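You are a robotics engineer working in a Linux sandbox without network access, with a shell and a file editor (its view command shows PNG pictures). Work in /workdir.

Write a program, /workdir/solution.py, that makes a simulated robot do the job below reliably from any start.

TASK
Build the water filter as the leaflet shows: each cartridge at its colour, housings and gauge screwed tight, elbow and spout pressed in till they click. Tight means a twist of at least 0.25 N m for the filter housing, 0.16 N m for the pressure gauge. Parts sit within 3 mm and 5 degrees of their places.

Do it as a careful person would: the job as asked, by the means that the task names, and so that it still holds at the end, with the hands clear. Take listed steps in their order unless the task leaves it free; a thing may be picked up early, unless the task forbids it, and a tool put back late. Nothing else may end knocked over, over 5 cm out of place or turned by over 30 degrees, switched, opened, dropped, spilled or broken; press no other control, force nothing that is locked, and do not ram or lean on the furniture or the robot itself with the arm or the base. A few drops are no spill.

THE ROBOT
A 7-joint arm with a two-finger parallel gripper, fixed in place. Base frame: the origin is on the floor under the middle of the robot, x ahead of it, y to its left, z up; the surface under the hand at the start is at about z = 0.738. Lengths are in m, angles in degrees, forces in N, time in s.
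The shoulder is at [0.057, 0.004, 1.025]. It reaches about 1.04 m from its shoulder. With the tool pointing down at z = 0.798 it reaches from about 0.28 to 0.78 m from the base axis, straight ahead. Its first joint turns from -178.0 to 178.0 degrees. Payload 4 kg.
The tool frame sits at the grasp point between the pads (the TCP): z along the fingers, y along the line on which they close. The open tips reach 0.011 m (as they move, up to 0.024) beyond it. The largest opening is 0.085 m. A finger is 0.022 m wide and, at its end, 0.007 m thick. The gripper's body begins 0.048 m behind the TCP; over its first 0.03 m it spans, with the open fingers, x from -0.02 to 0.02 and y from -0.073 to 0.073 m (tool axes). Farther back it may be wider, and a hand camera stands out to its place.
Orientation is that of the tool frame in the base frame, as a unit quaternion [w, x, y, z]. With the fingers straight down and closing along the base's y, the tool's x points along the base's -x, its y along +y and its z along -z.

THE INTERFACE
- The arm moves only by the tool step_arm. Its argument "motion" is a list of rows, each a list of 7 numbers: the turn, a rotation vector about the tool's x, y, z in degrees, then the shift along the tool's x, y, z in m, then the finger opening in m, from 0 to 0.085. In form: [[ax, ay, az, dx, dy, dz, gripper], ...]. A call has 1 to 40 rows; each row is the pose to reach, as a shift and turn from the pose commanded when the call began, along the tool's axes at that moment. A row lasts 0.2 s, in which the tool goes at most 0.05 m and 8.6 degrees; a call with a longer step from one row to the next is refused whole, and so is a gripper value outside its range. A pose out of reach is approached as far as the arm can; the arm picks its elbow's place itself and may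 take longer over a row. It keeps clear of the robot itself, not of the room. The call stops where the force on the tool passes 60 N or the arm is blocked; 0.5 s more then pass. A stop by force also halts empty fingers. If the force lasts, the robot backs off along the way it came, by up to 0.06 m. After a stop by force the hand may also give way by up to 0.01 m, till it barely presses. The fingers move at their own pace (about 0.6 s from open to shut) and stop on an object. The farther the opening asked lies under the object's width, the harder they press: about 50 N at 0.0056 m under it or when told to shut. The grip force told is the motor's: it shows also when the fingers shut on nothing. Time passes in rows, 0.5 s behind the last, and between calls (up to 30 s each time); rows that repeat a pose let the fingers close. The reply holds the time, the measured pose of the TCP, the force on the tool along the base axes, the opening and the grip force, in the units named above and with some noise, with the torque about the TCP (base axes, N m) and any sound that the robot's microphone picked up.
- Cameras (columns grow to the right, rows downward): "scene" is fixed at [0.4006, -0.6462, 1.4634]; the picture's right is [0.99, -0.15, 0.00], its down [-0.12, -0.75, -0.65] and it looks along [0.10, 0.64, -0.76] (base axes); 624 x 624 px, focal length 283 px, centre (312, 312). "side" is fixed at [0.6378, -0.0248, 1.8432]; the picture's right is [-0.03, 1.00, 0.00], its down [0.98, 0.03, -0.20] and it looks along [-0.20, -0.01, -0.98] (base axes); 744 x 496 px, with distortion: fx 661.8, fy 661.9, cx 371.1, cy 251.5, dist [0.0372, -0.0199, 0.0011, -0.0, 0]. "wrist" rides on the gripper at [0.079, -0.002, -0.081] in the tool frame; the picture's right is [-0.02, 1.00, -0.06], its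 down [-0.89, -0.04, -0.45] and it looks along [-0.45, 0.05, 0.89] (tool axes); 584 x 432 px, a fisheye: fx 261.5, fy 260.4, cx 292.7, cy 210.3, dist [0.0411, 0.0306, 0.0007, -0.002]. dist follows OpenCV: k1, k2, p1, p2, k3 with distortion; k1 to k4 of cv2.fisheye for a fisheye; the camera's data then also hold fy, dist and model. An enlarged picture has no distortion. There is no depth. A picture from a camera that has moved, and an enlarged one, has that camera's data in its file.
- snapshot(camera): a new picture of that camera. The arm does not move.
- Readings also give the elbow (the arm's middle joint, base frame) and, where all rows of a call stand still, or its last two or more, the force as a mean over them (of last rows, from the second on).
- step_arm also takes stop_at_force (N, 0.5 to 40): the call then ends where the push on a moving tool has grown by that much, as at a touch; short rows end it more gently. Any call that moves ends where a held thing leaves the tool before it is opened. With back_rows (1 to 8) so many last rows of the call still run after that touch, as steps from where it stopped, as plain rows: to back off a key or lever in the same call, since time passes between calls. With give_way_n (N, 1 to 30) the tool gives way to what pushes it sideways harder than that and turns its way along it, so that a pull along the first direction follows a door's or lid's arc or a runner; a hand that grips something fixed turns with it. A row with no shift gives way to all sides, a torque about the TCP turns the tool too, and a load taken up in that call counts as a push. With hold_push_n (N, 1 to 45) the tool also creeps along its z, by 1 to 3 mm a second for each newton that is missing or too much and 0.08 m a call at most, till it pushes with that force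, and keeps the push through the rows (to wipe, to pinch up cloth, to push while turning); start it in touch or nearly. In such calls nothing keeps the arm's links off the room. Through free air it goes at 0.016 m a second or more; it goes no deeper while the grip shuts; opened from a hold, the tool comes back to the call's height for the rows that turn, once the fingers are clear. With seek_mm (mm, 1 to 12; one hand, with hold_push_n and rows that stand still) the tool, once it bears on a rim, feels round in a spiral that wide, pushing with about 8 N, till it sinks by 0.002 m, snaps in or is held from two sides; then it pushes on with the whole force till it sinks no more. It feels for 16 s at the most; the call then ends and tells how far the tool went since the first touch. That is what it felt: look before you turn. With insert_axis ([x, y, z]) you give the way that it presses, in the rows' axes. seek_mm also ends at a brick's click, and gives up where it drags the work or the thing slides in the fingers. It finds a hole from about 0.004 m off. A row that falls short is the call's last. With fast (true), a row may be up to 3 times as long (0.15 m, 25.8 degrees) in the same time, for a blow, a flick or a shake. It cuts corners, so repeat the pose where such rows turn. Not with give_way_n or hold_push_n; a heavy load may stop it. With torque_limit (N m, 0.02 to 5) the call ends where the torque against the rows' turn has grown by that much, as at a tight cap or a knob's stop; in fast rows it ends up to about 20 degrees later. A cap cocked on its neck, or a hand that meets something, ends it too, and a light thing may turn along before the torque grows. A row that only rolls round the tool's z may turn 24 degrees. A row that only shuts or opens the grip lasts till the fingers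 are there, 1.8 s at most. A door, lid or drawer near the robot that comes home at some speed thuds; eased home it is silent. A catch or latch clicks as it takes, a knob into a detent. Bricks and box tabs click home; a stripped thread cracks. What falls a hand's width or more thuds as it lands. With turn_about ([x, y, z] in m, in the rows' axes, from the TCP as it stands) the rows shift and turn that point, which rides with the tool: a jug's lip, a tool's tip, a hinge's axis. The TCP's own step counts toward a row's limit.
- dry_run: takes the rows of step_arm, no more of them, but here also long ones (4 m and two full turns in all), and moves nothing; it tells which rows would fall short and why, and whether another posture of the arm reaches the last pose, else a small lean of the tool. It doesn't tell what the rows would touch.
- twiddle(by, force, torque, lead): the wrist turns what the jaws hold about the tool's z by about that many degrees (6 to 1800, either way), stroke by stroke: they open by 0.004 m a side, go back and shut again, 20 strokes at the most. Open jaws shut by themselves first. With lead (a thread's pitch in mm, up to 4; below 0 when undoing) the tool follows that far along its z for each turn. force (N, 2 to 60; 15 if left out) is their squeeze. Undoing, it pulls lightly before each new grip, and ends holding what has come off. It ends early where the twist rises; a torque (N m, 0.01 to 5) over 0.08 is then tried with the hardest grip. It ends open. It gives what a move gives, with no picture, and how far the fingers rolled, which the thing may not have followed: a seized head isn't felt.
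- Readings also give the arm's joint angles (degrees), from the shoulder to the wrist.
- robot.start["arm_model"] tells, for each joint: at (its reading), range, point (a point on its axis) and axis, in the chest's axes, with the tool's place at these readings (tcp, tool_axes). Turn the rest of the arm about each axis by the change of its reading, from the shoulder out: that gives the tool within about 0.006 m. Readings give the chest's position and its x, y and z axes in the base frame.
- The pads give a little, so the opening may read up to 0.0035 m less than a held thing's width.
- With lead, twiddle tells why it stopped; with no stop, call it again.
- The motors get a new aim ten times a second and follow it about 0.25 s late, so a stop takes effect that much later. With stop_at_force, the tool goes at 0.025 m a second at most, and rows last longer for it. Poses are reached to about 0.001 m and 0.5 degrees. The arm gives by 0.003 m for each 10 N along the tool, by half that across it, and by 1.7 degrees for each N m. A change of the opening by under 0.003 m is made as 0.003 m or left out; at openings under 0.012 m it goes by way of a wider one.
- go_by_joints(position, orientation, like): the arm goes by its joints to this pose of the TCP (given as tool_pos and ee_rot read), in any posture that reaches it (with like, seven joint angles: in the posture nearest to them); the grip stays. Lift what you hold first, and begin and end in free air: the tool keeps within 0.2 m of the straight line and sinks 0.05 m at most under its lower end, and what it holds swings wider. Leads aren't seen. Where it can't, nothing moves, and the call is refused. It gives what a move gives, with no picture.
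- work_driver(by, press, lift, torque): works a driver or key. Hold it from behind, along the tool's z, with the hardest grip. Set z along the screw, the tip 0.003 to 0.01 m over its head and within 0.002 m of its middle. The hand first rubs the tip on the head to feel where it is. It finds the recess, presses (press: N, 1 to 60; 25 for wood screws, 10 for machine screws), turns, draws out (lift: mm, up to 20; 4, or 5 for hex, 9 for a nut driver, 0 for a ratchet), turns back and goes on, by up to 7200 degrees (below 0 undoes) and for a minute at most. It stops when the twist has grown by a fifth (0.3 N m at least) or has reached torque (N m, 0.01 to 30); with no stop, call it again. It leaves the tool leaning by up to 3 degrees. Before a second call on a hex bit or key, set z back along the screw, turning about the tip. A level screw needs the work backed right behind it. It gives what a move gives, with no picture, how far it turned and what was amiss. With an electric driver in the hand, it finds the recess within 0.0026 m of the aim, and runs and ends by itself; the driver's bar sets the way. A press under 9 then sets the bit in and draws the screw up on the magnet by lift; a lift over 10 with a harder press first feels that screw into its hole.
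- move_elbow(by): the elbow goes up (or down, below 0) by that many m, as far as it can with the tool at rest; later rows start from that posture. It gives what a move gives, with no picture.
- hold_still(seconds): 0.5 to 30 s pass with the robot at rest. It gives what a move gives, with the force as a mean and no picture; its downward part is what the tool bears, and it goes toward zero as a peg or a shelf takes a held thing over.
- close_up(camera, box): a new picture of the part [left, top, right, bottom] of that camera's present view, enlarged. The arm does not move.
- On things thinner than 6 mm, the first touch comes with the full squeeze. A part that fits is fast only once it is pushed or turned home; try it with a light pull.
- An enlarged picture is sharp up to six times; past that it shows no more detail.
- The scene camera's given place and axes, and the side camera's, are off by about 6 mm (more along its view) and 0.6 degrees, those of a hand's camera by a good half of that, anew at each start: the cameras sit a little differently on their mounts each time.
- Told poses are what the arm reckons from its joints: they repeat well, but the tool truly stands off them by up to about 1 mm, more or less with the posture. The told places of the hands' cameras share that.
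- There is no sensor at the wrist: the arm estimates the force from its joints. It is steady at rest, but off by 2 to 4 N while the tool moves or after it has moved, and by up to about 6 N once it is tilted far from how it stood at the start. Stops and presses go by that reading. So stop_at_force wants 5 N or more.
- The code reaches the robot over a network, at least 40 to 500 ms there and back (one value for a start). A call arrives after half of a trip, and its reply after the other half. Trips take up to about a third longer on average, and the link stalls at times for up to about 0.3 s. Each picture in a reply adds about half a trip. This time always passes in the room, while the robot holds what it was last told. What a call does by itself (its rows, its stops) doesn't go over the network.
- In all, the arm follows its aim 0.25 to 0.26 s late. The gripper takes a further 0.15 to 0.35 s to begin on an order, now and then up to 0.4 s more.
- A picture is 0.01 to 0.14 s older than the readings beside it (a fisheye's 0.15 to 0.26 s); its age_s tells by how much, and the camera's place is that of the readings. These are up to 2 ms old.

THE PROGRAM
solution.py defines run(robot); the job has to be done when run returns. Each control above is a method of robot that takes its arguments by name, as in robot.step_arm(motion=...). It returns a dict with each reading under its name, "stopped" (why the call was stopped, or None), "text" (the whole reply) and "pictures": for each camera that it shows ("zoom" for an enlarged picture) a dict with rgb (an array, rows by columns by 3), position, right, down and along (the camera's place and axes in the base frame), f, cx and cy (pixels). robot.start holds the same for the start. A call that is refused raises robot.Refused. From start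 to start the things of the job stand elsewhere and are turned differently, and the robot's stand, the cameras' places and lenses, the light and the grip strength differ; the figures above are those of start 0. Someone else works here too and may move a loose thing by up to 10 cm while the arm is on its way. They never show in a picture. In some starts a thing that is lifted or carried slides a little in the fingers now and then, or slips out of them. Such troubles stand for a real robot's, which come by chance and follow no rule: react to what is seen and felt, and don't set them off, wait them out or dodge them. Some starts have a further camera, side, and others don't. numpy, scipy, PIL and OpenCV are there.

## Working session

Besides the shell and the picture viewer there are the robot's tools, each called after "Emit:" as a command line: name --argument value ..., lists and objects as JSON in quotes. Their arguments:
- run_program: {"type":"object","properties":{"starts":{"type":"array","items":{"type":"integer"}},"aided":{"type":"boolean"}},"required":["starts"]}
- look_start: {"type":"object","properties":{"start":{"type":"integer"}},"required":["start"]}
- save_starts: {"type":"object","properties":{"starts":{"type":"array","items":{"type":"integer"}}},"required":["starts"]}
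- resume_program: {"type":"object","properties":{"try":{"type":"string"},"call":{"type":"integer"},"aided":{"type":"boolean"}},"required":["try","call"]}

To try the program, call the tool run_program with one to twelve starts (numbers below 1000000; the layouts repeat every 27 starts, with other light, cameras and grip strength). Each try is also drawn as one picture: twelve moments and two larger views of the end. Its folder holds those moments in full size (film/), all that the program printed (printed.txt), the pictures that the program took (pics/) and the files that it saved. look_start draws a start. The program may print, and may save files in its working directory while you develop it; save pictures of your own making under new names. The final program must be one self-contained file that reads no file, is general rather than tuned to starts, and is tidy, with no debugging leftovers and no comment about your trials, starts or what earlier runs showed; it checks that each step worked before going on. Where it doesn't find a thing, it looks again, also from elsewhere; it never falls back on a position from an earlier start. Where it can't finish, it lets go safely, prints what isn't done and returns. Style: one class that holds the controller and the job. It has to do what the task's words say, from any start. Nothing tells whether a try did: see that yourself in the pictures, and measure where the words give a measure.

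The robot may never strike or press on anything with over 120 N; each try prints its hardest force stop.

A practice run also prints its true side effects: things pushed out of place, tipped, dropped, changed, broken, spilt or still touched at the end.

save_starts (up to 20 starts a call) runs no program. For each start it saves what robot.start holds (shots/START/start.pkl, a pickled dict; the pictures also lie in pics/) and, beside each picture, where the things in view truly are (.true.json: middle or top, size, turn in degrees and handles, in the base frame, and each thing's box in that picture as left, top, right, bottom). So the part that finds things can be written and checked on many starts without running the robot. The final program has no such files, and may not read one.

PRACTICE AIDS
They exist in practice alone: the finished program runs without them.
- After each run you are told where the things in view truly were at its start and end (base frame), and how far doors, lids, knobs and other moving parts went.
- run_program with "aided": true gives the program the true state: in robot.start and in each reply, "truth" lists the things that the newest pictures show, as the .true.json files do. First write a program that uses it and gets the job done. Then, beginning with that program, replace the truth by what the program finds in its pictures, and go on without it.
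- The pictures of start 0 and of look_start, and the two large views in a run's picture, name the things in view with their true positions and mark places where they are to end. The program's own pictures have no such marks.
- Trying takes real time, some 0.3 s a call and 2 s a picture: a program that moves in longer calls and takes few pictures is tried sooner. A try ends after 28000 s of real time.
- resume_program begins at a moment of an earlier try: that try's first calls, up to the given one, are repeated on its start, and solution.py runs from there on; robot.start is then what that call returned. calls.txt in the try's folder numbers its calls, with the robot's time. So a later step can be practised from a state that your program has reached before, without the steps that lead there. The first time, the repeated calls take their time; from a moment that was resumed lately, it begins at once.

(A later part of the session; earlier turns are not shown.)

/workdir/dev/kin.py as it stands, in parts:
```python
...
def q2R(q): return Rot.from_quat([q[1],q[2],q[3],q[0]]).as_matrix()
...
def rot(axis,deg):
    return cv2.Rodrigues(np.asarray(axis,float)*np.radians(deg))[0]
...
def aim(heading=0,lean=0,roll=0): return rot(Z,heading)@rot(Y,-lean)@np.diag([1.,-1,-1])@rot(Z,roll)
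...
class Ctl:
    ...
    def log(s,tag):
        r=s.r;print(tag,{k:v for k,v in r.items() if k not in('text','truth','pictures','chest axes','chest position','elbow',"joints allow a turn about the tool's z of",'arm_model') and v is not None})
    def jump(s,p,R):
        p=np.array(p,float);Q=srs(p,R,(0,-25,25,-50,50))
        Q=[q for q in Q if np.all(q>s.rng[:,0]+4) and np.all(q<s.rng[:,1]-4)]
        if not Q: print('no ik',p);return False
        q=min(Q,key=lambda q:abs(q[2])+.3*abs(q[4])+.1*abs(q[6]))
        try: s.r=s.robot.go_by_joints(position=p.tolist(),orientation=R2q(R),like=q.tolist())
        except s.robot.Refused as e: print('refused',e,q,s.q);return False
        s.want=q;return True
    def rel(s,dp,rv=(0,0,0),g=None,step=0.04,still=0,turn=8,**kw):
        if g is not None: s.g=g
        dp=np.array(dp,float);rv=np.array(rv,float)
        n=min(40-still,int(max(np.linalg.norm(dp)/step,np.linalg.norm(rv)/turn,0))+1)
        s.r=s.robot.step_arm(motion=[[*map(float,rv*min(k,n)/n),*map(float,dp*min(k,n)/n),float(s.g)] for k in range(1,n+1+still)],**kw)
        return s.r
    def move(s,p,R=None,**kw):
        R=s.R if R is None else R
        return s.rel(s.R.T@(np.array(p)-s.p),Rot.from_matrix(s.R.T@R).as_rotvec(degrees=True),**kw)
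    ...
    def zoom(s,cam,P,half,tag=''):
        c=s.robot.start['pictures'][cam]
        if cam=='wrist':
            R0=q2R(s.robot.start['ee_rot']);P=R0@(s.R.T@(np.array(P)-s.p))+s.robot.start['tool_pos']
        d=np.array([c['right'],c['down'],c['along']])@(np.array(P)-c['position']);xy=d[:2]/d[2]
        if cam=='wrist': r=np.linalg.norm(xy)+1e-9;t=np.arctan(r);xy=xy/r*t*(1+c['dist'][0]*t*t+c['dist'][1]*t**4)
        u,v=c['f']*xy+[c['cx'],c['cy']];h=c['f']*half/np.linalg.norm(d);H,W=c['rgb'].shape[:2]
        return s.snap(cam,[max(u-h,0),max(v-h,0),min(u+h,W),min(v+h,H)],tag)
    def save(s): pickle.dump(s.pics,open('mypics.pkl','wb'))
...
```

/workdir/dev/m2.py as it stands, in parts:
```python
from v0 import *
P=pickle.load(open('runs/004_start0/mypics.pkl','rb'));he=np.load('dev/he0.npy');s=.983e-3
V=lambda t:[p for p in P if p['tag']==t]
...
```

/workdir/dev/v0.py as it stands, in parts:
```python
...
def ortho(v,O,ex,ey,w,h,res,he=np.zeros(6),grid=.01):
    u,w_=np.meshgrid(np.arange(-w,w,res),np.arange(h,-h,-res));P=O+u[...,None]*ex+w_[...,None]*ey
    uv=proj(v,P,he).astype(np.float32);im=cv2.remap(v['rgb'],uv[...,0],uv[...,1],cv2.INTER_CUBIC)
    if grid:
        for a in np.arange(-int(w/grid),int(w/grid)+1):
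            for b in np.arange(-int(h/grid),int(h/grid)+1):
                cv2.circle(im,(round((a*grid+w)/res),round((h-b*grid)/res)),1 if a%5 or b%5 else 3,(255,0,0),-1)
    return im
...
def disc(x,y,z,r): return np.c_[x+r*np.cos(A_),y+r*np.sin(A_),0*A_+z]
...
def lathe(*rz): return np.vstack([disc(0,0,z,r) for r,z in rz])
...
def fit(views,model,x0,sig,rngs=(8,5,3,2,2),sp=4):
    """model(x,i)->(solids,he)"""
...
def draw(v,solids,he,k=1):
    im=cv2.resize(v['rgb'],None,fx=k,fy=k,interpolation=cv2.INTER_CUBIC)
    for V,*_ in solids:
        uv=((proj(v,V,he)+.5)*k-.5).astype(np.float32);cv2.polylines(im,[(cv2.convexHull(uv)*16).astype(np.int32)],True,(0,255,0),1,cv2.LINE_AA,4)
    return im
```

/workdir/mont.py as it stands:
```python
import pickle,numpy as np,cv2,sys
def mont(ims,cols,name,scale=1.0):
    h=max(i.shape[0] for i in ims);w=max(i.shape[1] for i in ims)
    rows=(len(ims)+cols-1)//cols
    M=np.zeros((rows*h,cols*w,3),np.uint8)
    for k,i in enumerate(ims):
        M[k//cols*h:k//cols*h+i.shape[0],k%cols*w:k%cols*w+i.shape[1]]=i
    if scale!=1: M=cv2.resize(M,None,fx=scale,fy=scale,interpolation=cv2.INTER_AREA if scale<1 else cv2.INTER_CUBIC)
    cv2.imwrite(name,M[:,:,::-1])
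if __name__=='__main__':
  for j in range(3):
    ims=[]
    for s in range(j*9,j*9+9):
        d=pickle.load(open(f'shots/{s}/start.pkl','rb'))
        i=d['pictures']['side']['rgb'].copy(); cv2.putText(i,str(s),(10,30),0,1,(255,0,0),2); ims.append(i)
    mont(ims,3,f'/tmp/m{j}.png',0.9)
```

View /tmp/a.png

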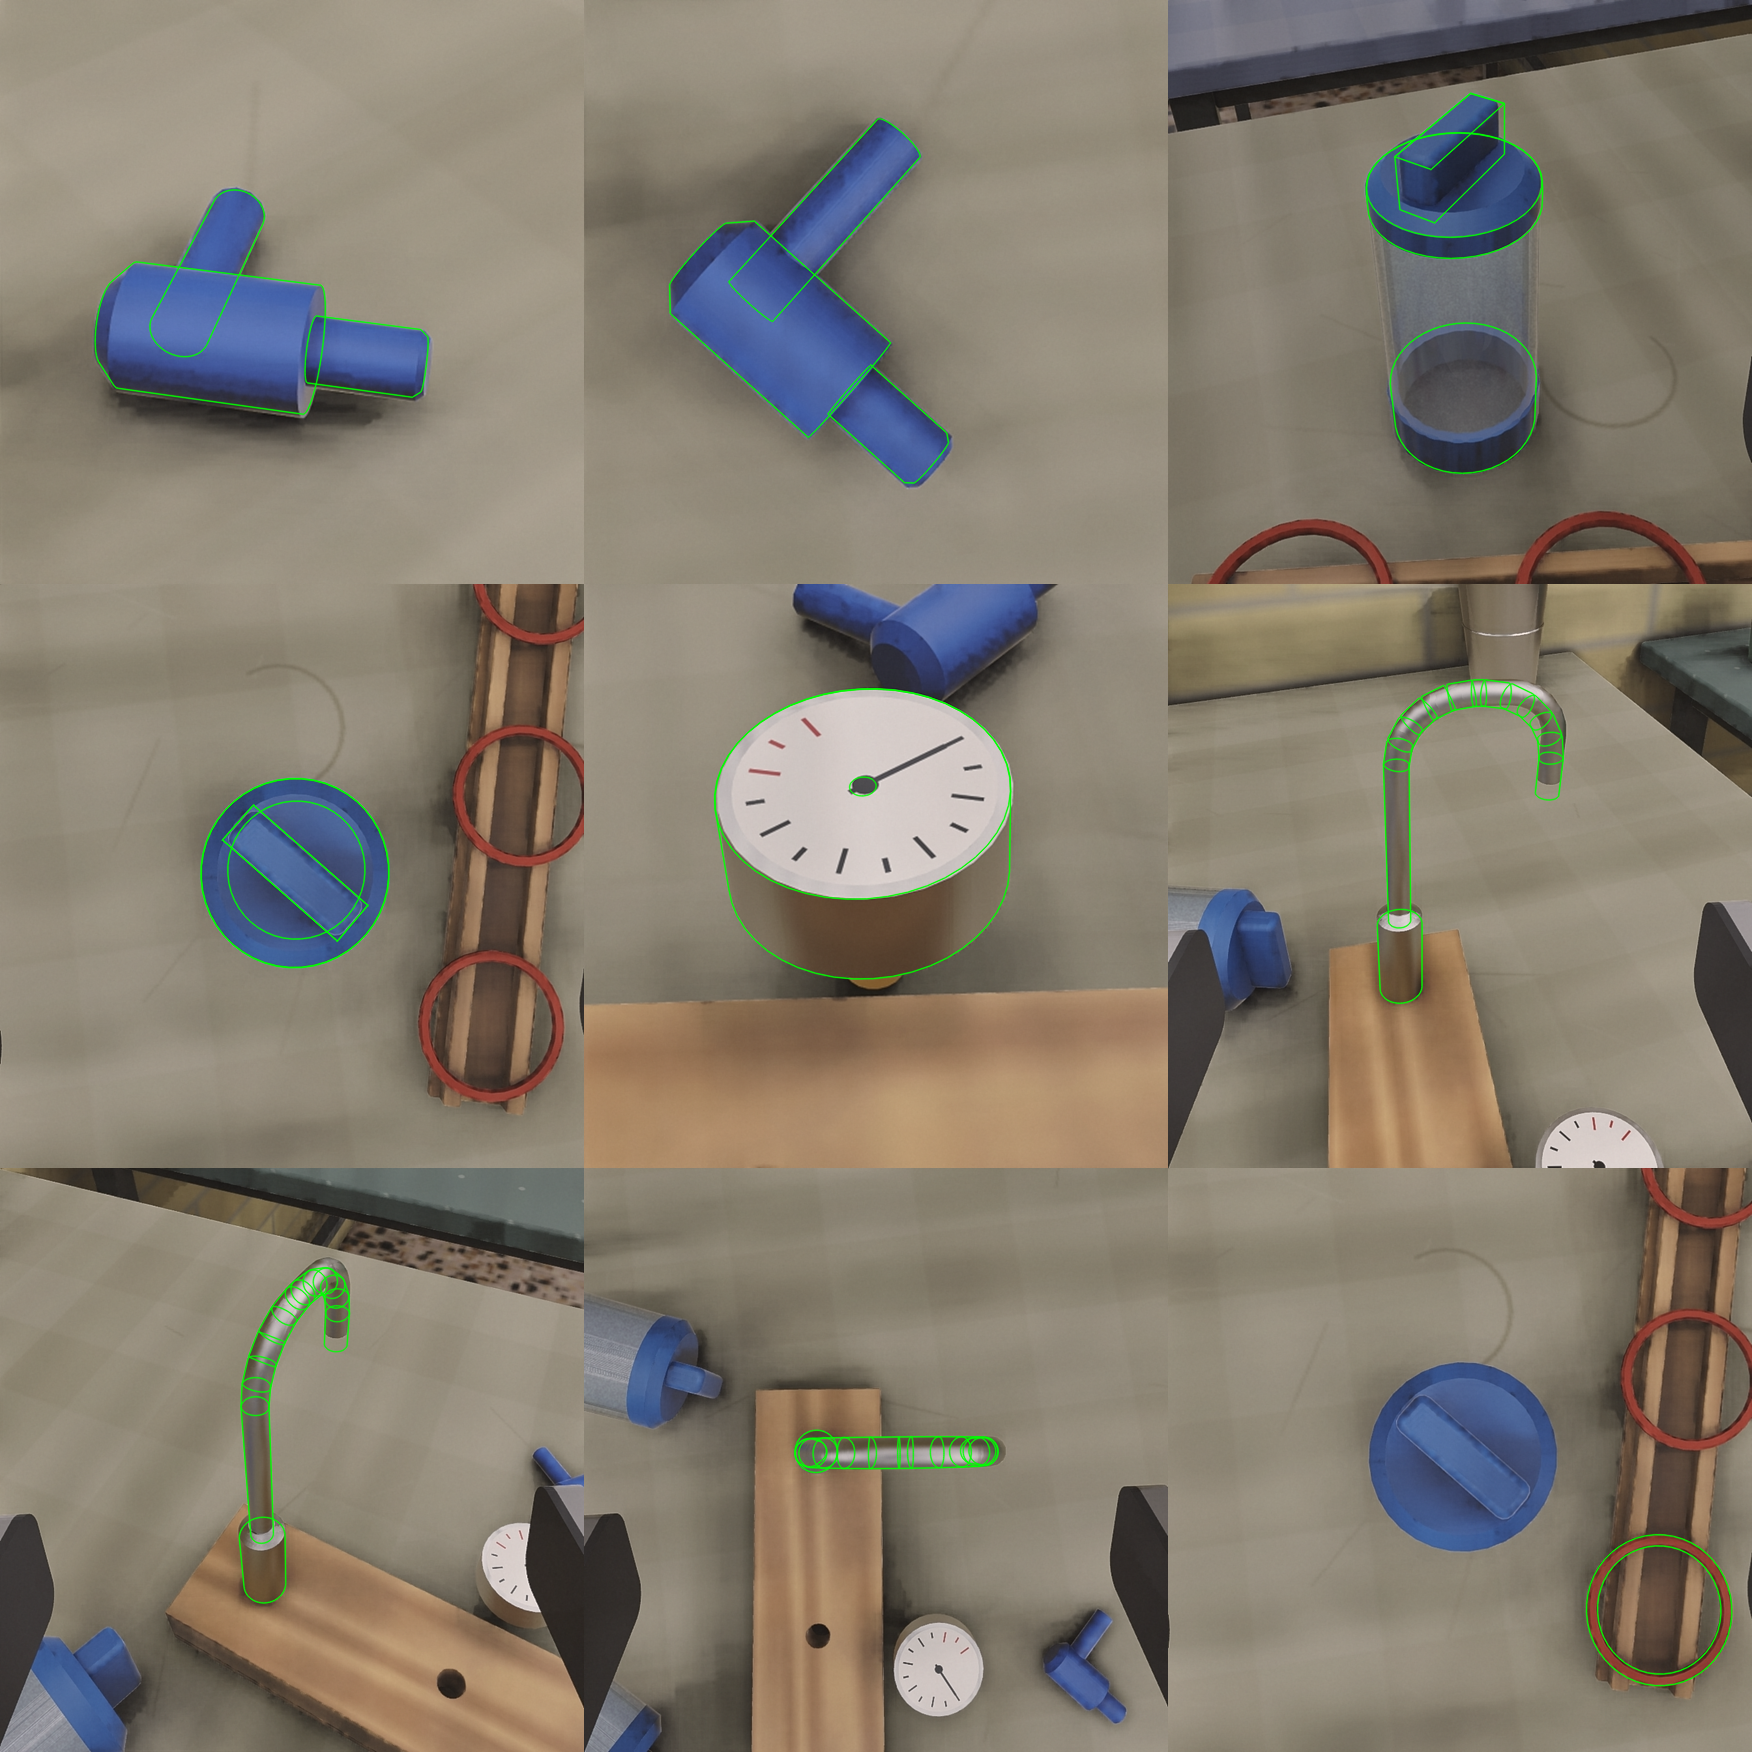

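```bash
cd /workdir
cat > dev/e2.py <<'E'
S=.983e-3;ZT=.738;B0=np.array([.4761,.0265,ZT]);BR=rot(Z,-20.19)
def bp(x,y,z): return B0+BR@np.array([x,y,z])*S
def tip(g): return np.sqrt(.05715**2-(g/2-.00585)**2)-.0331
def hand(c,tag,z=.03,half=.06): c.zoom('wrist',c.p+z*c.R[:,2],half,tag)
def exact(c,p,R):
    c.move(p,R,still=2);c.move(p,R,still=2);print('err',(c.p-p)*1e3)
def run(robot):
    np.set_printoptions(precision=4,suppress=True,linewidth=150)
    c=Ctl(robot)
    try:
        c.move([.4,0,1.15]);c.jump([.4,0,1.15],aim(0))
        R=aim(-10)
        for k,(xy,sq) in enumerate((((.3485,.2657),.002),((.436,.247),.0035),((.526,.233),.001))):
            c.jump([*xy,.86],R);g=58*S-sq;z=.757+tip(g)-.0035
            c.move([*xy,z+.02],R,g=.07);exact(c,[*xy,z],R);hand(c,'open',.02,.04)
            c.rel([0,0,0],g=g,still=2);c.log('grip');c.rel([0,0,-.1]);c.log('lift')
            P=bp(-100+100*k,35,50)+[0,0,tip(g)+.004]
            c.move([*P[:2],.87],R);hand(c,'held',.02,.04);exact(c,P,R);hand(c,'hover',.02,.04)
            c.rel([0,0,.0205],step=.003,stop_at_force=8);c.log('down')
            c.rel([0,0,0],g=.07);c.rel([0,0,-.04]);hand(c,'left',.06,.04);c.rel([0,0,-.06])
        for k,xy in enumerate(((.389,-.271),(.66,.372),(.645,.305))):
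            R=aim(-20) if k==0 else aim(77);z=.836+tip(.036)-.022
            c.jump([*xy,.96],R);c.move([*xy,z+.03],R,g=.06);exact(c,[*xy,z],R)
            c.rel([0,0,0],g=.032,still=2);c.log('grip');c.rel([0,0,-.125]);c.log('lift')
            P=bp(-100+100*k,35,59)+[0,0,z-ZT+.006]
            c.move([*P[:2],c.p[2]],R);exact(c,P,R);hand(c,'hover',.06,.06)
            c.rel([0,0,.04],step=.004,stop_at_force=8);c.log('down');print('bottom z',(c.p[2]-z)/S)
            c.rel([0,0,0],g=.06);c.rel([0,0,-.1]);hand(c,'left',.15,.07)
        xy=(.412,.3384);R=aim(46);z=.866+tip(.012)-.015
        c.jump([*xy,1.0],R);c.move([*xy,z+.03],R,g=.04);exact(c,[*xy,z],R)
        c.rel([0,0,0],g=.0,still=2);c.log('grip');c.rel([0,0,-.16]);c.log('lift')
        P=bp(-100,35,133)+[0,0,z-ZT+.01]
        c.move([*P[:2],c.p[2]],R);exact(c,P,R);hand(c,'hover',.06,.07)
        exact(c,P-[0,0,.083],R);c.log('mid')
        c.rel([0,0,.03],step=.004,stop_at_force=8);c.log('down');print('bottom z',(c.p[2]-z)/S)
        c.zoom('scene',bp(-100,35,80),.1)
        for i in range(3):
            c.r=robot.twiddle(by=360,force=30,torque=.35,lead=3);c.log('tw');print('bottom z',(c.p[2]-z)/S);c.zoom('scene',bp(-100,35,80),.1)
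    finally: c.save()
E
cat dev/kin.py dev/e2.py > solution.py
cat > show.py <<'E'
import sys,glob,pickle,cv2
from mont import mont
d=sorted(glob.glob('runs/*'))[-1] if len(sys.argv)<2 or sys.argv[1]=='-' else glob.glob(f'runs/{sys.argv[1]}*')[0]
P=pickle.load(open(d+'/mypics.pkl','rb'));ims=[]
for i,p in enumerate(P):
    im=cv2.resize(p['rgb'],(400,400*p['rgb'].shape[0]//p['rgb'].shape[1]),interpolation=cv2.INTER_AREA);cv2.putText(im,f"{i} {p['tag']}",(5,20),0,.6,(255,255,0),2);ims.append(im)
mont(ims,5,'/tmp/a.png')
E
```

```text
(no output)
```

Emit:
run_program --starts '[0]'

```text
start 0: the program ran to its end; ended at 257 s after 114 calls; force stops 0; side effects: the hand isn't clear of wf housing0; picture: runs/005_start0/film.png
truly, at the start (base frame, m): filter base middle [0.476, 0.026, 0.767], turned -20.0 degrees; sealing ring middle [0.348, 0.266, 0.757], turned 108.0 degrees; white cartridge middle [0.389, -0.271, 0.787], turned -59.0 degrees; sealing ring middle [0.436, 0.247, 0.757], turned 91.0 degrees; black cartridge middle [0.66, 0.372, 0.787], turned -175.0 degrees; sealing ring middle [0.526, 0.233, 0.757], turned 61.0 degrees; orange cartridge middle [0.645, 0.305, 0.787], turned 153.0 degrees; filter housing middle [0.412, 0.338, 0.802], turned -134.0 degrees; filter housing middle [0.484, -0.216, 0.765], turned -129.0 degrees; filter housing middle [0.644, -0.232, 0.765], turned -108.0 degrees; pressure gauge middle [0.495, -0.392, 0.757], turned -14.0 degrees; inlet elbow middle [0.481, -0.473, 0.745], turned 135.0 degrees; swan-neck spout middle [0.591, -0.371, 0.823], turned -2.0 degrees; fitting block middle [0.508, -0.339, 0.751], turned -92.0 degrees; leaflet middle [0.804, 0.086, 0.871], turned -88.0 degrees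; seal rest middle [0.436, 0.249, 0.746], turned -100.0 degrees
truly, at the end (base frame, m): filter base middle [0.476, 0.027, 0.767], turned -20.0 degrees; sealing ring middle [0.347, 0.266, 0.757], turned 108.0 degrees; white cartridge middle [0.396, 0.094, 0.82], turned -58.0 degrees; sealing ring middle [0.437, 0.248, 0.757], turned 91.0 degrees; black cartridge middle [0.488, 0.059, 0.82], turned -175.0 degrees; sealing ring middle [0.58, 0.024, 0.784], turned 60.0 degrees; orange cartridge middle [0.593, 0.255, 0.756], turned 150.0 degrees; filter housing middle [0.396, 0.093, 0.849], turned 46.0 degrees; filter housing middle [0.484, -0.216, 0.765], turned -129.0 degrees; filter housing middle [0.644, -0.232, 0.765], turned -108.0 degrees; pressure gauge middle [0.495, -0.392, 0.757], turned -14.0 degrees; inlet elbow middle [0.481, -0.473, 0.745], turned 135.0 degrees; swan-neck spout middle [0.591, -0.371, 0.823], turned -2.0 degrees; seal rest middle [0.436, 0.249, 0.746], turned -100.0 degrees; leaflet middle [0.804, 0.086, 0.871], turned -88.0 degrees
.391, 0.0], 'force': [1.8, 0.1, 2.8], 'mean force': [1.55, -0.17, 2.33], 'torque': [-0.03, 0.35, 0.01], 'finger_gap': 0.0116, 'grip_force': 49.9, 'joint angles': [42.8, 34.3, -1.6, 92.4, 1.2, 53.4, 1.3]}
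lift {'time_s': 152.9, 'tool_pos': [0.4119, 0.3388, 1.0353], 'ee_rot': [0.002, 0.921, 0.391, -0.001], 'force': [0.9, -0.5, -0.4], 'torque': [0.01, 0.17, 0.09], 'finger_gap': 0.0116, 'grip_force': 49.4, 'joint angles': [42.5, 25.5, -2.2, 75.5, 1.2, 79.2, 1.3]}
err [0.2854 0.4824 0.1112]
err [-0.3146  0.0824  0.2112]
mid {'time_s': 161.2, 'tool_pos': [0.3954, 0.0928, 0.933], 'ee_rot': [0.0, 0.922, 0.387, 0.0], 'force': [2.2, 0.8, -0.2], 'mean force': [2.19, 0.94, 0.03], 'torque': [-0.16, 0.45, -0.07], 'finger_gap': 0.0116, 'grip_force': 49.6, 'joint angles': [21.2, 13.4, 7.2, 114.2, -2.1, 52.5, 32.6]}
down {'stopped': "stopped in row 5: the force on the tool changed by as much as was asked; the commanded pose now lies on the row's line, as far along as the tool got", 'time_s': 162.8, 'tool_pos': [0.396, 0.0931, 0.9242], 'ee_rot': [0.001, 0.922, 0.387, -0.002], 'force': [1.8, 0.9, 1.5], 'torque': [-0.19, 0.43, -0.04], 'finger_gap': 0.0116, 'grip_force': 49.5, 'joint angles': [21.1, 14.4, 7.0, 114.7, -2.0, 51.1, 32.4], 'stopped in row 5': "the force on the tool changed by as much as was asked; the commanded pose now lies on the row's line, as far along as the tool got"}
bottom z 50.00020025506892
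tw {'time_s': 187.5, 'tool_pos': [0.3959, 0.093, 0.9224], 'ee_rot': [0.001, -0.386, 0.923, 0.002], 'force': [0.8, 1.3, 0.6], 'mean force': [0.82, 1.1, 0.66], 'torque': [-0.25, 0.2, 0.03], 'finger_gap': 0.0188, 'grip_force': 0.1, 'joint angles': [59.6, 20.4, 57.8, 116.5, -21.7, 54.2, -125.0], 'fingers rolled': 360.0, 'strokes': 3}
bottom z 48.16907105873115
tw {'time_s': 221.2, 'tool_pos': [0.396, 0.0929, 0.9226], 'ee_rot': [0.008, -0.387, 0.922, 0.007], 'force': [-0.1, 0.4, 0.7], 'mean force': [-0.27, 0.2, 0.81], 'torque': [-0.02, 0.04, 0.03], 'finger_gap': 0.0188, 'grip_force': 0.1, 'joint angles': [59.4, 19.9, 58.0, 117.0, -22.3, 53.7, -124.0], 'fingers rolled': 360.0, 'strokes': 3}
bottom z 48.372529858324214
tw {'time_s': 256.1, 'tool_pos': [0.396, 0.0931, 0.9226], 'ee_rot': [0.008, -0.388, 0.921, 0.006], 'force': [0.2, 0.9, 0.6], 'mean force': [0.16, 0.91, 0.77], 'torque': [-0.17, 0.01, 0.05], 'finger_gap': 0.0188, 'grip_force': 0.0, 'joint angles': [60.5, 20.5, 59.7, 117.0, -23.1, 54.1, -122.9], 'fingers rolled': 360.0, 'strokes': 3}
bottom z 48.372529858324214
```

```bash
cd /workdir; d=$(ls -d runs/* | tail -1); echo $d; sed -e "s/'joint angles': \[[^]]*\]//; s/'ee_rot': \[[^]]*\], //" $d/printed.txt | cut -c1-500 | head -42; python3 show.py
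```

```text
runs/005_start0
err [-0.2    -0.1    -0.2876]
grip {'time_s': 19.1, 'tool_pos': [0.3484, 0.2656, 0.7729], 'force': [0.0, -0.6, 1.2], 'mean force': [0.07, -0.57, 1.22], 'torque': [0.12, 0.04, 0.09], 'finger_gap': 0.0556, 'grip_force': 0.8, }
lift {'time_s': 20.6, 'tool_pos': [0.3482, 0.2656, 0.8737], 'force': [0.3, -0.2, 1.0], 'torque': [-0.05, 0.14, -0.04], 'finger_gap': 0.0552, 'grip_force': 0.0, }
err [-0.0146  0.3824 -0.0376]
down {'time_s': 28.0, 'tool_pos': [0.3962, 0.0931, 0.7912], 'force': [1.8, 0.0, 3.4], 'torque': [-0.02, 0.21, 0.05], 'finger_gap': 0.0552, 'grip_force': 0.2, }
err [0.1    0.     0.4115]
grip {'time_s': 39.9, 'tool_pos': [0.4362, 0.247, 0.7741], 'force': [-0.3, -0.6, 1.5], 'mean force': [-0.26, -0.66, 1.5], 'torque': [0.06, 0.06, -0.01], 'finger_gap': 0.0536, 'grip_force': 0.2, }
lift {'time_s': 41.2, 'tool_pos': [0.4352, 0.2471, 0.8741], 'force': [-0.4, 0.9, 0.8], 'torque': [-0.2, -0.01, -0.1], 'finger_gap': 0.0532, 'grip_force': 0.0, }
err [0.0257 0.3091 0.1615]
down {'time_s': 48.6, 'tool_pos': [0.4886, 0.0582, 0.7918], 'force': [0.0, -1.5, 3.0], 'torque': [0.05, 0.15, 0.0], 'finger_gap': 0.0532, 'grip_force': 0.1, }
err [0.3    0.     0.4199]
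grip {'time_s': 60.2, 'tool_pos': [0.5262, 0.233, 0.7734], 'force': [-0.4, 0.0, 0.6], 'mean force': [-0.39, -0.03, 0.73], 'torque': [0.04, 0.05, 0.05], 'finger_gap': 0.0564, 'grip_force': 0.5, }
lift {'time_s': 61.5, 'tool_pos': [0.5257, 0.2322, 0.8733], 'force': [0.0, 0.6, 0.1], 'torque': [-0.17, 0.07, 0.16], 'finger_gap': 0.0564, 'grip_force': 0.9, }
err [-0.4341  0.4358  0.1699]
down {'time_s': 69.2, 'tool_pos': [0.5805, 0.0254, 0.7909], 'force': [0.8, -0.6, 3.0], 'torque': [-0.03, 0.17, 0.17], 'finger_gap': 0.0564, 'grip_force': 0.5, }
err [-0.1     0.1     0.2565]
grip {'time_s': 81.8, 'tool_pos': [0.3889, -0.271, 0.8372], 'force': [0.2, -0.8, 1.4], 'mean force': [0.15, -0.82, 1.51], 'torque': [0.17, 0.06, 0.07], 'finger_gap': 0.036, 'grip_force': 24.1, }
lift {'time_s': 83.5, 'tool_pos': [0.3887, -0.2712, 0.9627], 'force': [0.6, -0.7, 1.0], 'torque': [-0.08, 0.07, 0.05], 'finger_gap': 0.036, 'grip_force': 24.3, }
err [ 0.0854 -0.4176 -0.0405]
down {'stopped': "stopped in row 11: the force on the tool changed by as much as was asked; the commanded pose now lies on the row's line, as far along as the tool got", 'time_s': 92.3, 'tool_pos': [0.3959, 0.0929, 0.8704], 'force': [-0.2, -0.6, 2.8], 'torque': [0.04, 0.11, 0.06], 'finger_gap': 0.036, 'grip_force': 23.5, , 'stopped in row 11': "the force on the tool changed by as much as was asked; the commanded pose now lies on the row's line, as far along as the tool got"}
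bottom z 34.23852349241218
no ik [0.66  0.372 0.96 ]
err [-0.2     0.6    -0.4435]
grip {'time_s': 103.3, 'tool_pos': [0.6599, 0.3726, 0.8365], 'force': [0.4, 0.1, -0.5], 'mean force': [0.39, 0.21, -0.59], 'torque': [-0.07, 0.12, 0.01], 'finger_gap': 0.0356, 'grip_force': 25.1, }
lift {'time_s': 105.3, 'tool_pos': [0.658, 0.372, 0.9298], 'force': [0.7, 0.0, 1.2], 'torque': [-0.11, 0.14, 0.01], 'finger_gap': 0.0356, 'grip_force': 24.6, , 'out of reach, approached as far as the arm can': 'row 4 (row 4: joint 4 at its end (1 is at the shoulder); short by 0.032 m and 0.0 degrees)'}
err [ 0.7257 -0.4909 -0.1405]
down {'stopped': "stopped in row 11: the force on the tool changed by as much as was asked; the commanded pose now lies on the row's line, as far along as the tool got", 'time_s': 114.5, 'tool_pos': [0.4886, 0.0591, 0.8698], 'force': [0.2, 0.5, 1.1], 'torque': [-0.1, 0.15, 0.05], 'finger_gap': 0.0356, 'grip_force': 24.5, , 'stopped in row 11': "the force on the tool changed by as much as was asked; the commanded pose now lies on the row's line, as far along as the tool got"}
bottom z 33.628147093633
err [ 0.1    -0.1     0.2565]
grip {'time_s': 127.5, 'tool_pos': [0.645, 0.3049, 0.8369], 'force': [0.2, -1.2, -0.3], 'mean force': [0.07, -1.02, -0.03], 'torque': [0.16, 0.16, 0.0], 'finger_gap': 0.032, 'grip_force': 0.1, }
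lift {'time_s': 129.0, 'tool_pos': [0.6439, 0.3039, 0.9624], 'force': [1.4, -0.1, 0.7], 'torque': [0.14, 0.27, -0.02], 'finger_gap': 0.032, 'grip_force': 0.0, }
err [-0.2341  0.5358  0.6595]
down {'time_s': 137.4, 'tool_pos': [0.5803, 0.0247, 0.8608], 'force': [0.5, 0.4, 1.5], 'torque': [-0.15, 0.18, 0.16], 'finger_gap': 0.032, 'grip_force': 0.1, }
bottom z 24.47250111194428
err [ 0.1     0.4    -0.2498]
grip {'time_s': 151.2, 'tool_pos': [0.412, 0.3387, 0.8755], 'force': [1.8, 0.1, 2.8], 'mean force': [1.55, -0.17, 2.33], 'torque': [-0.03, 0.35, 0.01], 'finger_gap': 0.0116, 'grip_force': 49.9, }
lift {'time_s': 152.9, 'tool_pos': [0.4119, 0.3388, 1.0353], 'force': [0.9, -0.5, -0.4], 'torque': [0.01, 0.17, 0.09], 'finger_gap': 0.0116, 'grip_force': 49.4, }
err [0.2854 0.4824 0.1112]
err [-0.3146  0.0824  0.2112]
mid {'time_s': 161.2, 'tool_pos': [0.3954, 0.0928, 0.933], 'force': [2.2, 0.8, -0.2], 'mean force': [2.19, 0.94, 0.03], 'torque': [-0.16, 0.45, -0.07], 'finger_gap': 0.0116, 'grip_force': 49.6, }
down {'stopped': "stopped in row 5: the force on the tool changed by as much as was asked; the commanded pose now lies on the row's line, as far along as the tool got", 'time_s': 162.8, 'tool_pos': [0.396, 0.0931, 0.9242], 'force': [1.8, 0.9, 1.5], 'torque': [-0.19, 0.43, -0.04], 'finger_gap': 0.0116, 'grip_force': 49.5, , 'stopped in row 5': "the force on the tool changed by as much as was asked; the commanded pose now lies on the row's line, as far along as the tool got"}
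bottom z 50.00020025506892
```

View /tmp/a.png

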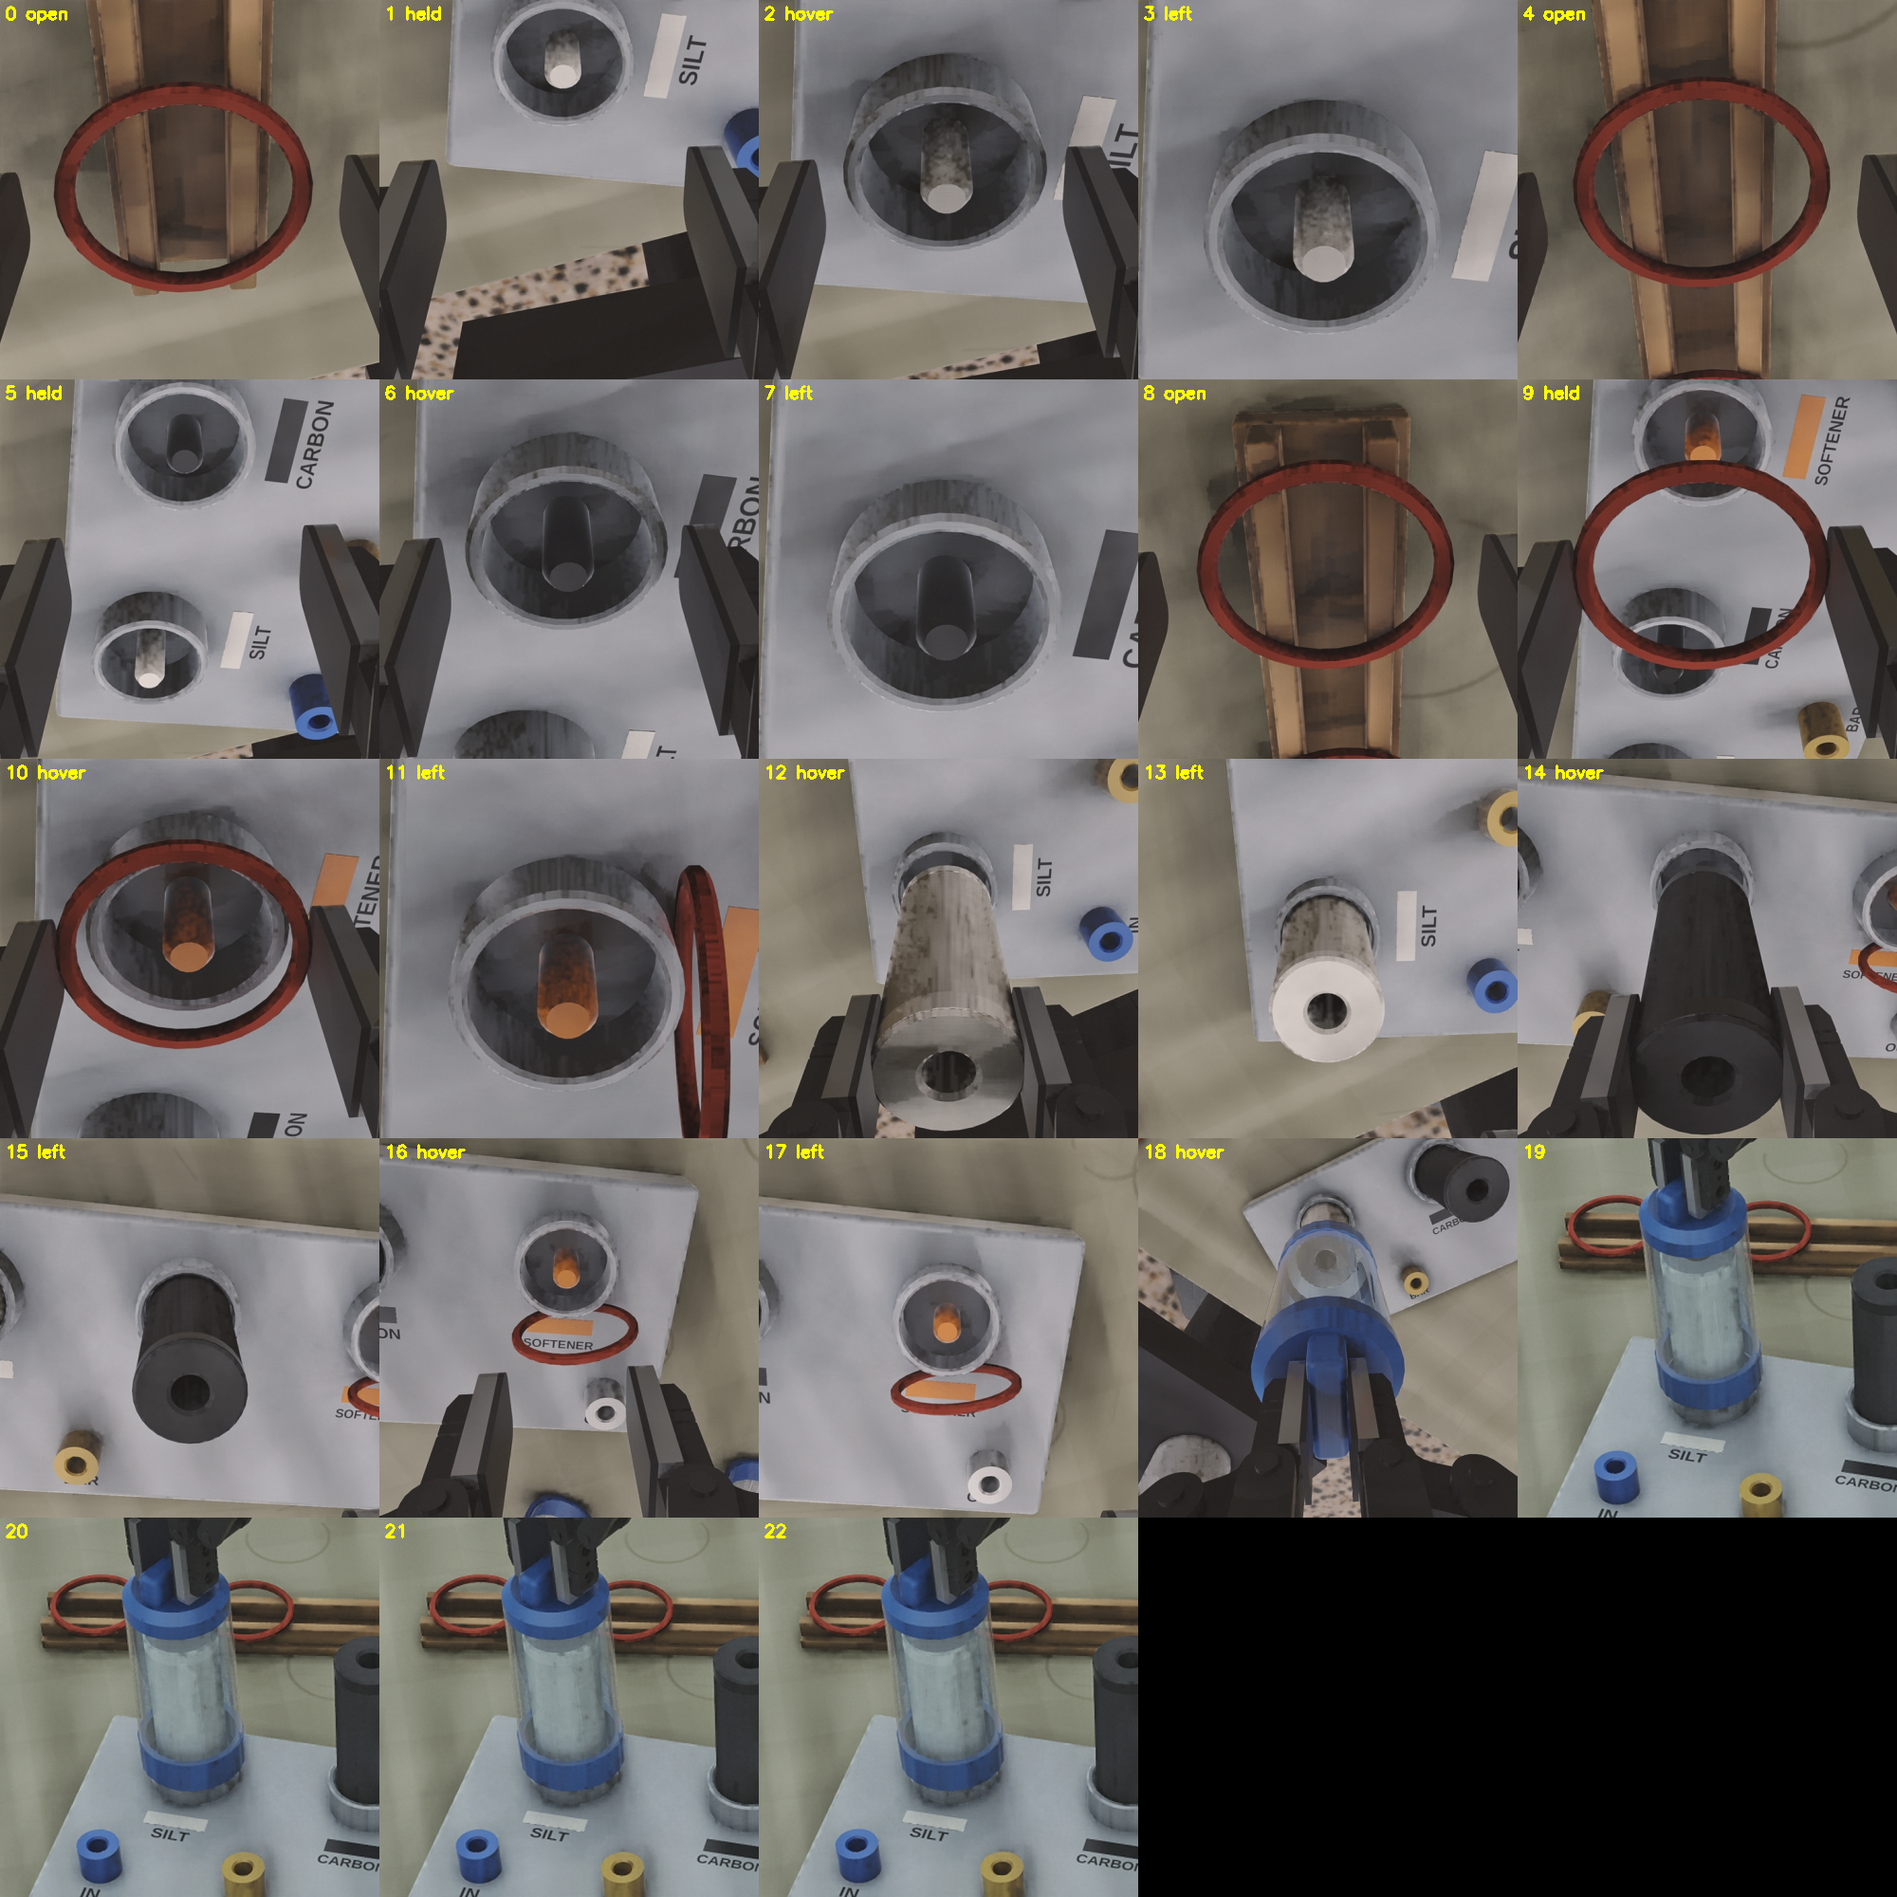

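```bash
cd /workdir && cat > dev/m3.py <<'E'
from v0 import *
P=pickle.load(open('runs/005_start0/mypics.pkl','rb'));he=np.load('dev/he0.npy');s=.983e-3
st=pickle.load(open('shots/0/start.pkl','rb'));w=st['pictures']['wrist'];R0=q2R(st['ee_rot'])
def intool(v):
    v=dict(v);v['position']=R0.T@(w['position']-st['tool_pos'])
    for k in('right','down','along'): v[k]=R0.T@w[k]
    return v
ims=[]
for i in (2,10,17):
    v=intool(P[i]);g=v['gap'];print(g)
    for sg in(-1,1):
        ims.append(ortho(v,np.array([0,sg*g/2,.01]),X,-Z,.025,.03,.0001,he,.005))
v=intool(P[10])
def model(x,i):
    R=cv2.Rodrigues(x[3:6])[0];return [(q*[x[6],x[7],1]@R.T*s+x[:3],c,[]) for q,c in((lathe((28.4,-2),(29,-1),(29,1),(28.4,2)),'red'),(disc(0,0,0,x[8]),'-red'))],he
x=fit([v],model,[0,0,.017,0,0,0,1,1,24.5],[.002]*3+[.05]*3+[.003,.003,1],(20,10,5,3,2));print(x)
ims.append(draw(v,*model(x,0)))
v=P[8]
x=fit([v],model,[.526,.233,.757,0,0,0,1,1,24.5],[.002]*3+[.05]*3+[.0003,.0003,1],(20,10,5,3,2));print(x,v['p'])
v=P[3];b=np.array([.4761,.0265,.738])+rot(Z,-20.19)@[-100,35,0]*s
def m2(x,i): return [(q*s+x[:3],c,[]) for q,c in((disc(0,0,50,x[3]),'-light'),(disc(0,0,50,x[4]),'light'),(disc(0,0,x[5],x[6]),'light'))],he
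x=fit([P[1],P[2],P[3]],m2,np.r_[b,20.3,23,59,4.5],[.002]*3+[1,1,2,1],(15,10,5,3,2));print(x,b)
ims.append(draw(v,*m2(x,0)))
mont(ims,4,'/tmp/a.png',.8)
E
python3 dev/m3.py
```

```text
0.0552
0.0564
0.06
med 0.4575667873402409 in 0.76 500
[-0.0007  0.0003  0.0169 -0.0078  0.0135 -0.0111  1.0003  0.9995 24.5164]
med 0.48247361178692927 in 0.7870182555780934 493
[ 0.5255  0.2327  0.7561  0.0004 -0.0068  0.0117  1.      1.     24.5117] [0.5263 0.233  0.7735]
med 0.7472086185412365 in 0.565121412803532 906
[ 0.3966  0.0925  0.7396 20.0378 22.3786 57.9886  4.187 ] [0.3957 0.0927 0.738 ]
```

View /tmp/a.png

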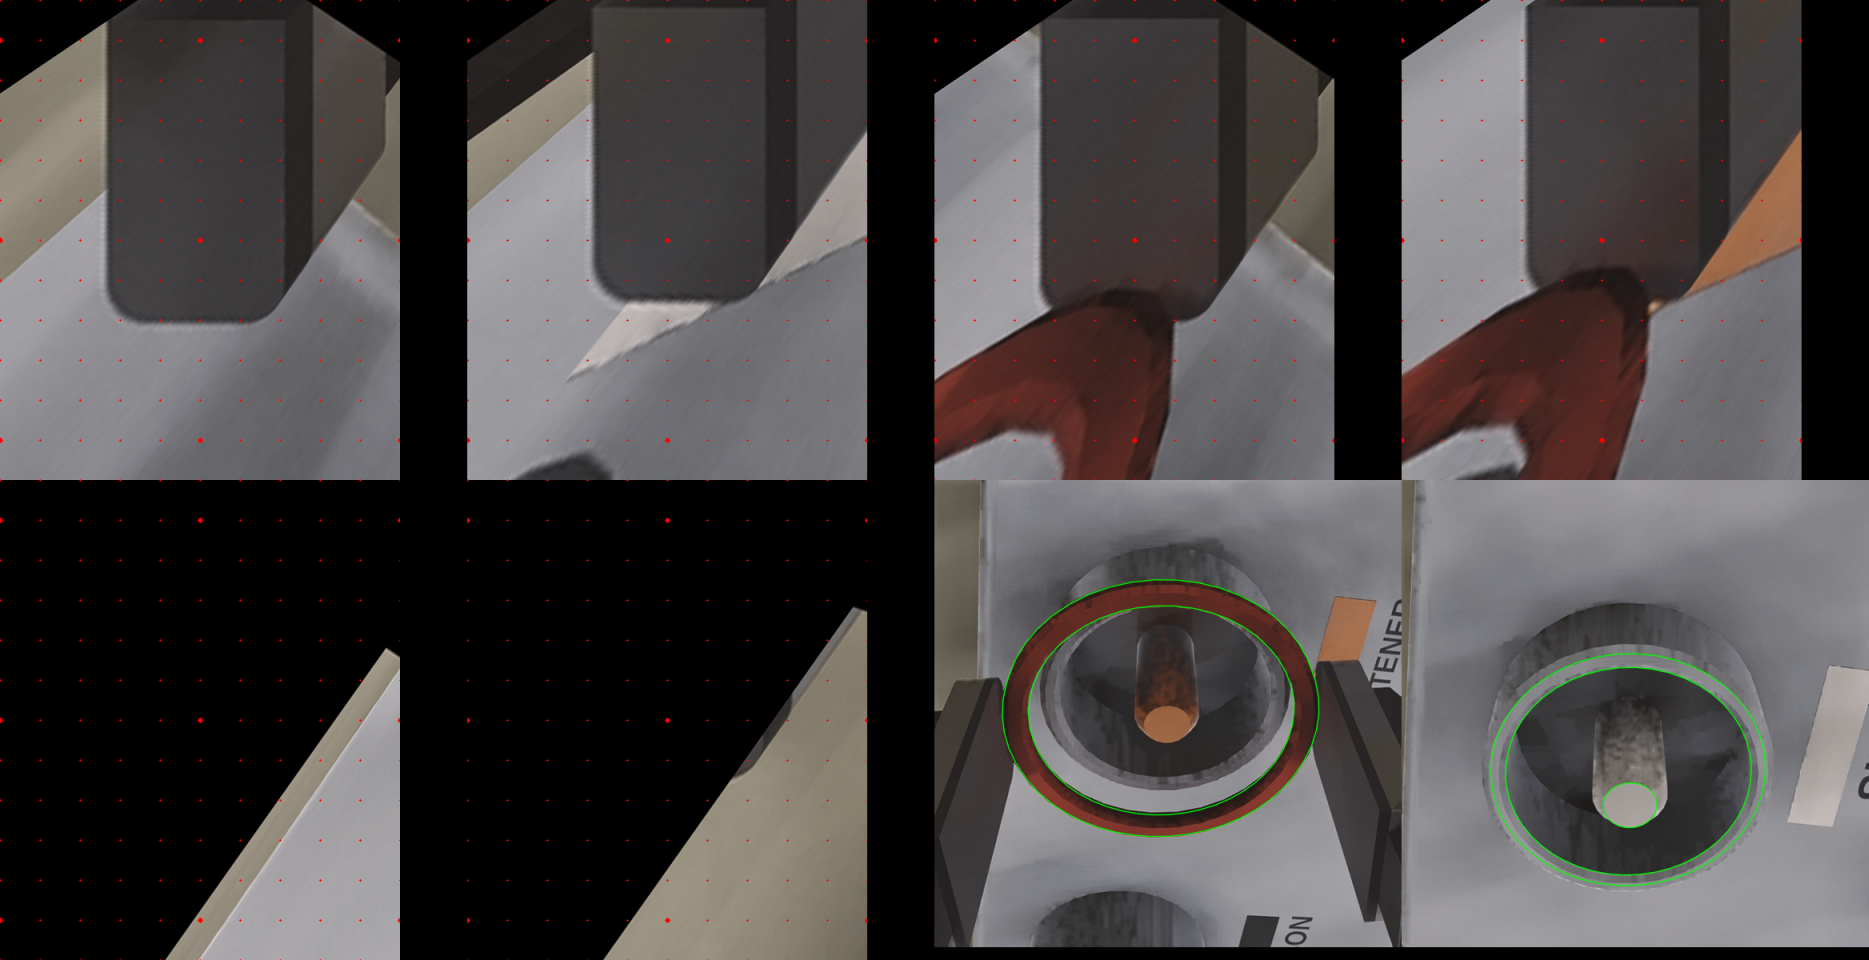

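```bash
cd /workdir && cat > dev/e3.py <<'E'
S=.983e-3;ZT=.738;B0=np.array([.4761,.0265,ZT]);BR=rot(Z,-20.19)
def bp(x,y,z): return B0+BR@np.array([x,y,z])*S
def tip(g): return np.sqrt(.05715**2-(g/2-.00585)**2)-.0335
def hand(c,tag,z=.03,half=.06): c.zoom('wrist',c.p+z*c.R[:,2],half,tag)
def exact(c,p,R):
    c.move(p,R,still=1);c.move(p,R,still=1);print('err',(c.p-p)*1e3)
def run(robot):
    np.set_printoptions(precision=4,suppress=True,linewidth=150)
    c=Ctl(robot)
    try:
        c.move([.4,0,1.15]);c.jump([.4,0,1.15],aim(0))
        R=aim(-10)
        for k,(xy,sq,dep) in enumerate((((.3485,.2657),.002,.007),((.436,.247),.004,.007))):
            t=time.time()
            c.jump([*xy,.86],R);g=58*S-sq;z=.7565+tip(g)-dep
            c.move([*xy,z+.02],R,g=.07);exact(c,[*xy,z],R)
            c.rel([0,0,0],g=g,still=1);c.log('grip');hand(c,'grip',.015,.04);c.rel([0,0,-.06]);c.log('lift')
            P=bp(-100+100*k,35,50)+[0,0,tip(g)-dep+.005]
            c.move([*P[:2],.84],R);exact(c,P,R);hand(c,'hover',.015,.04)
            for d in (.006,.005,.004):
                c.rel([0,0,d],step=.002,still=1);c.log('down');hand(c,'down',.015,.04);print([(t['centre'],t['size'],t['tilt']) for t in c.pics[-1]['reply']['truth'] if 'ring' in t['name']])
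            c.rel([0,0,0],g=.064);c.rel([0,0,-.04]);hand(c,'left',.06,.04);print([(t['centre'],t['size'],t['tilt']) for t in c.pics[-1]['reply']['truth'] if 'ring' in t['name']]);c.rel([0,0,-.04])
    finally: c.save()
E
cat dev/kin.py dev/e3.py > solution.py
cat > pr.sh <<'E'
d=$(ls -d runs/* | tail -1); echo $d; sed -e "s/'joint angles': \[[^]]*\]//; s/'ee_rot': \[[^]]*\], //; s/'stopped in row.*//" $d/printed.txt | cut -c1-420
E
```

```text
(no output)
```

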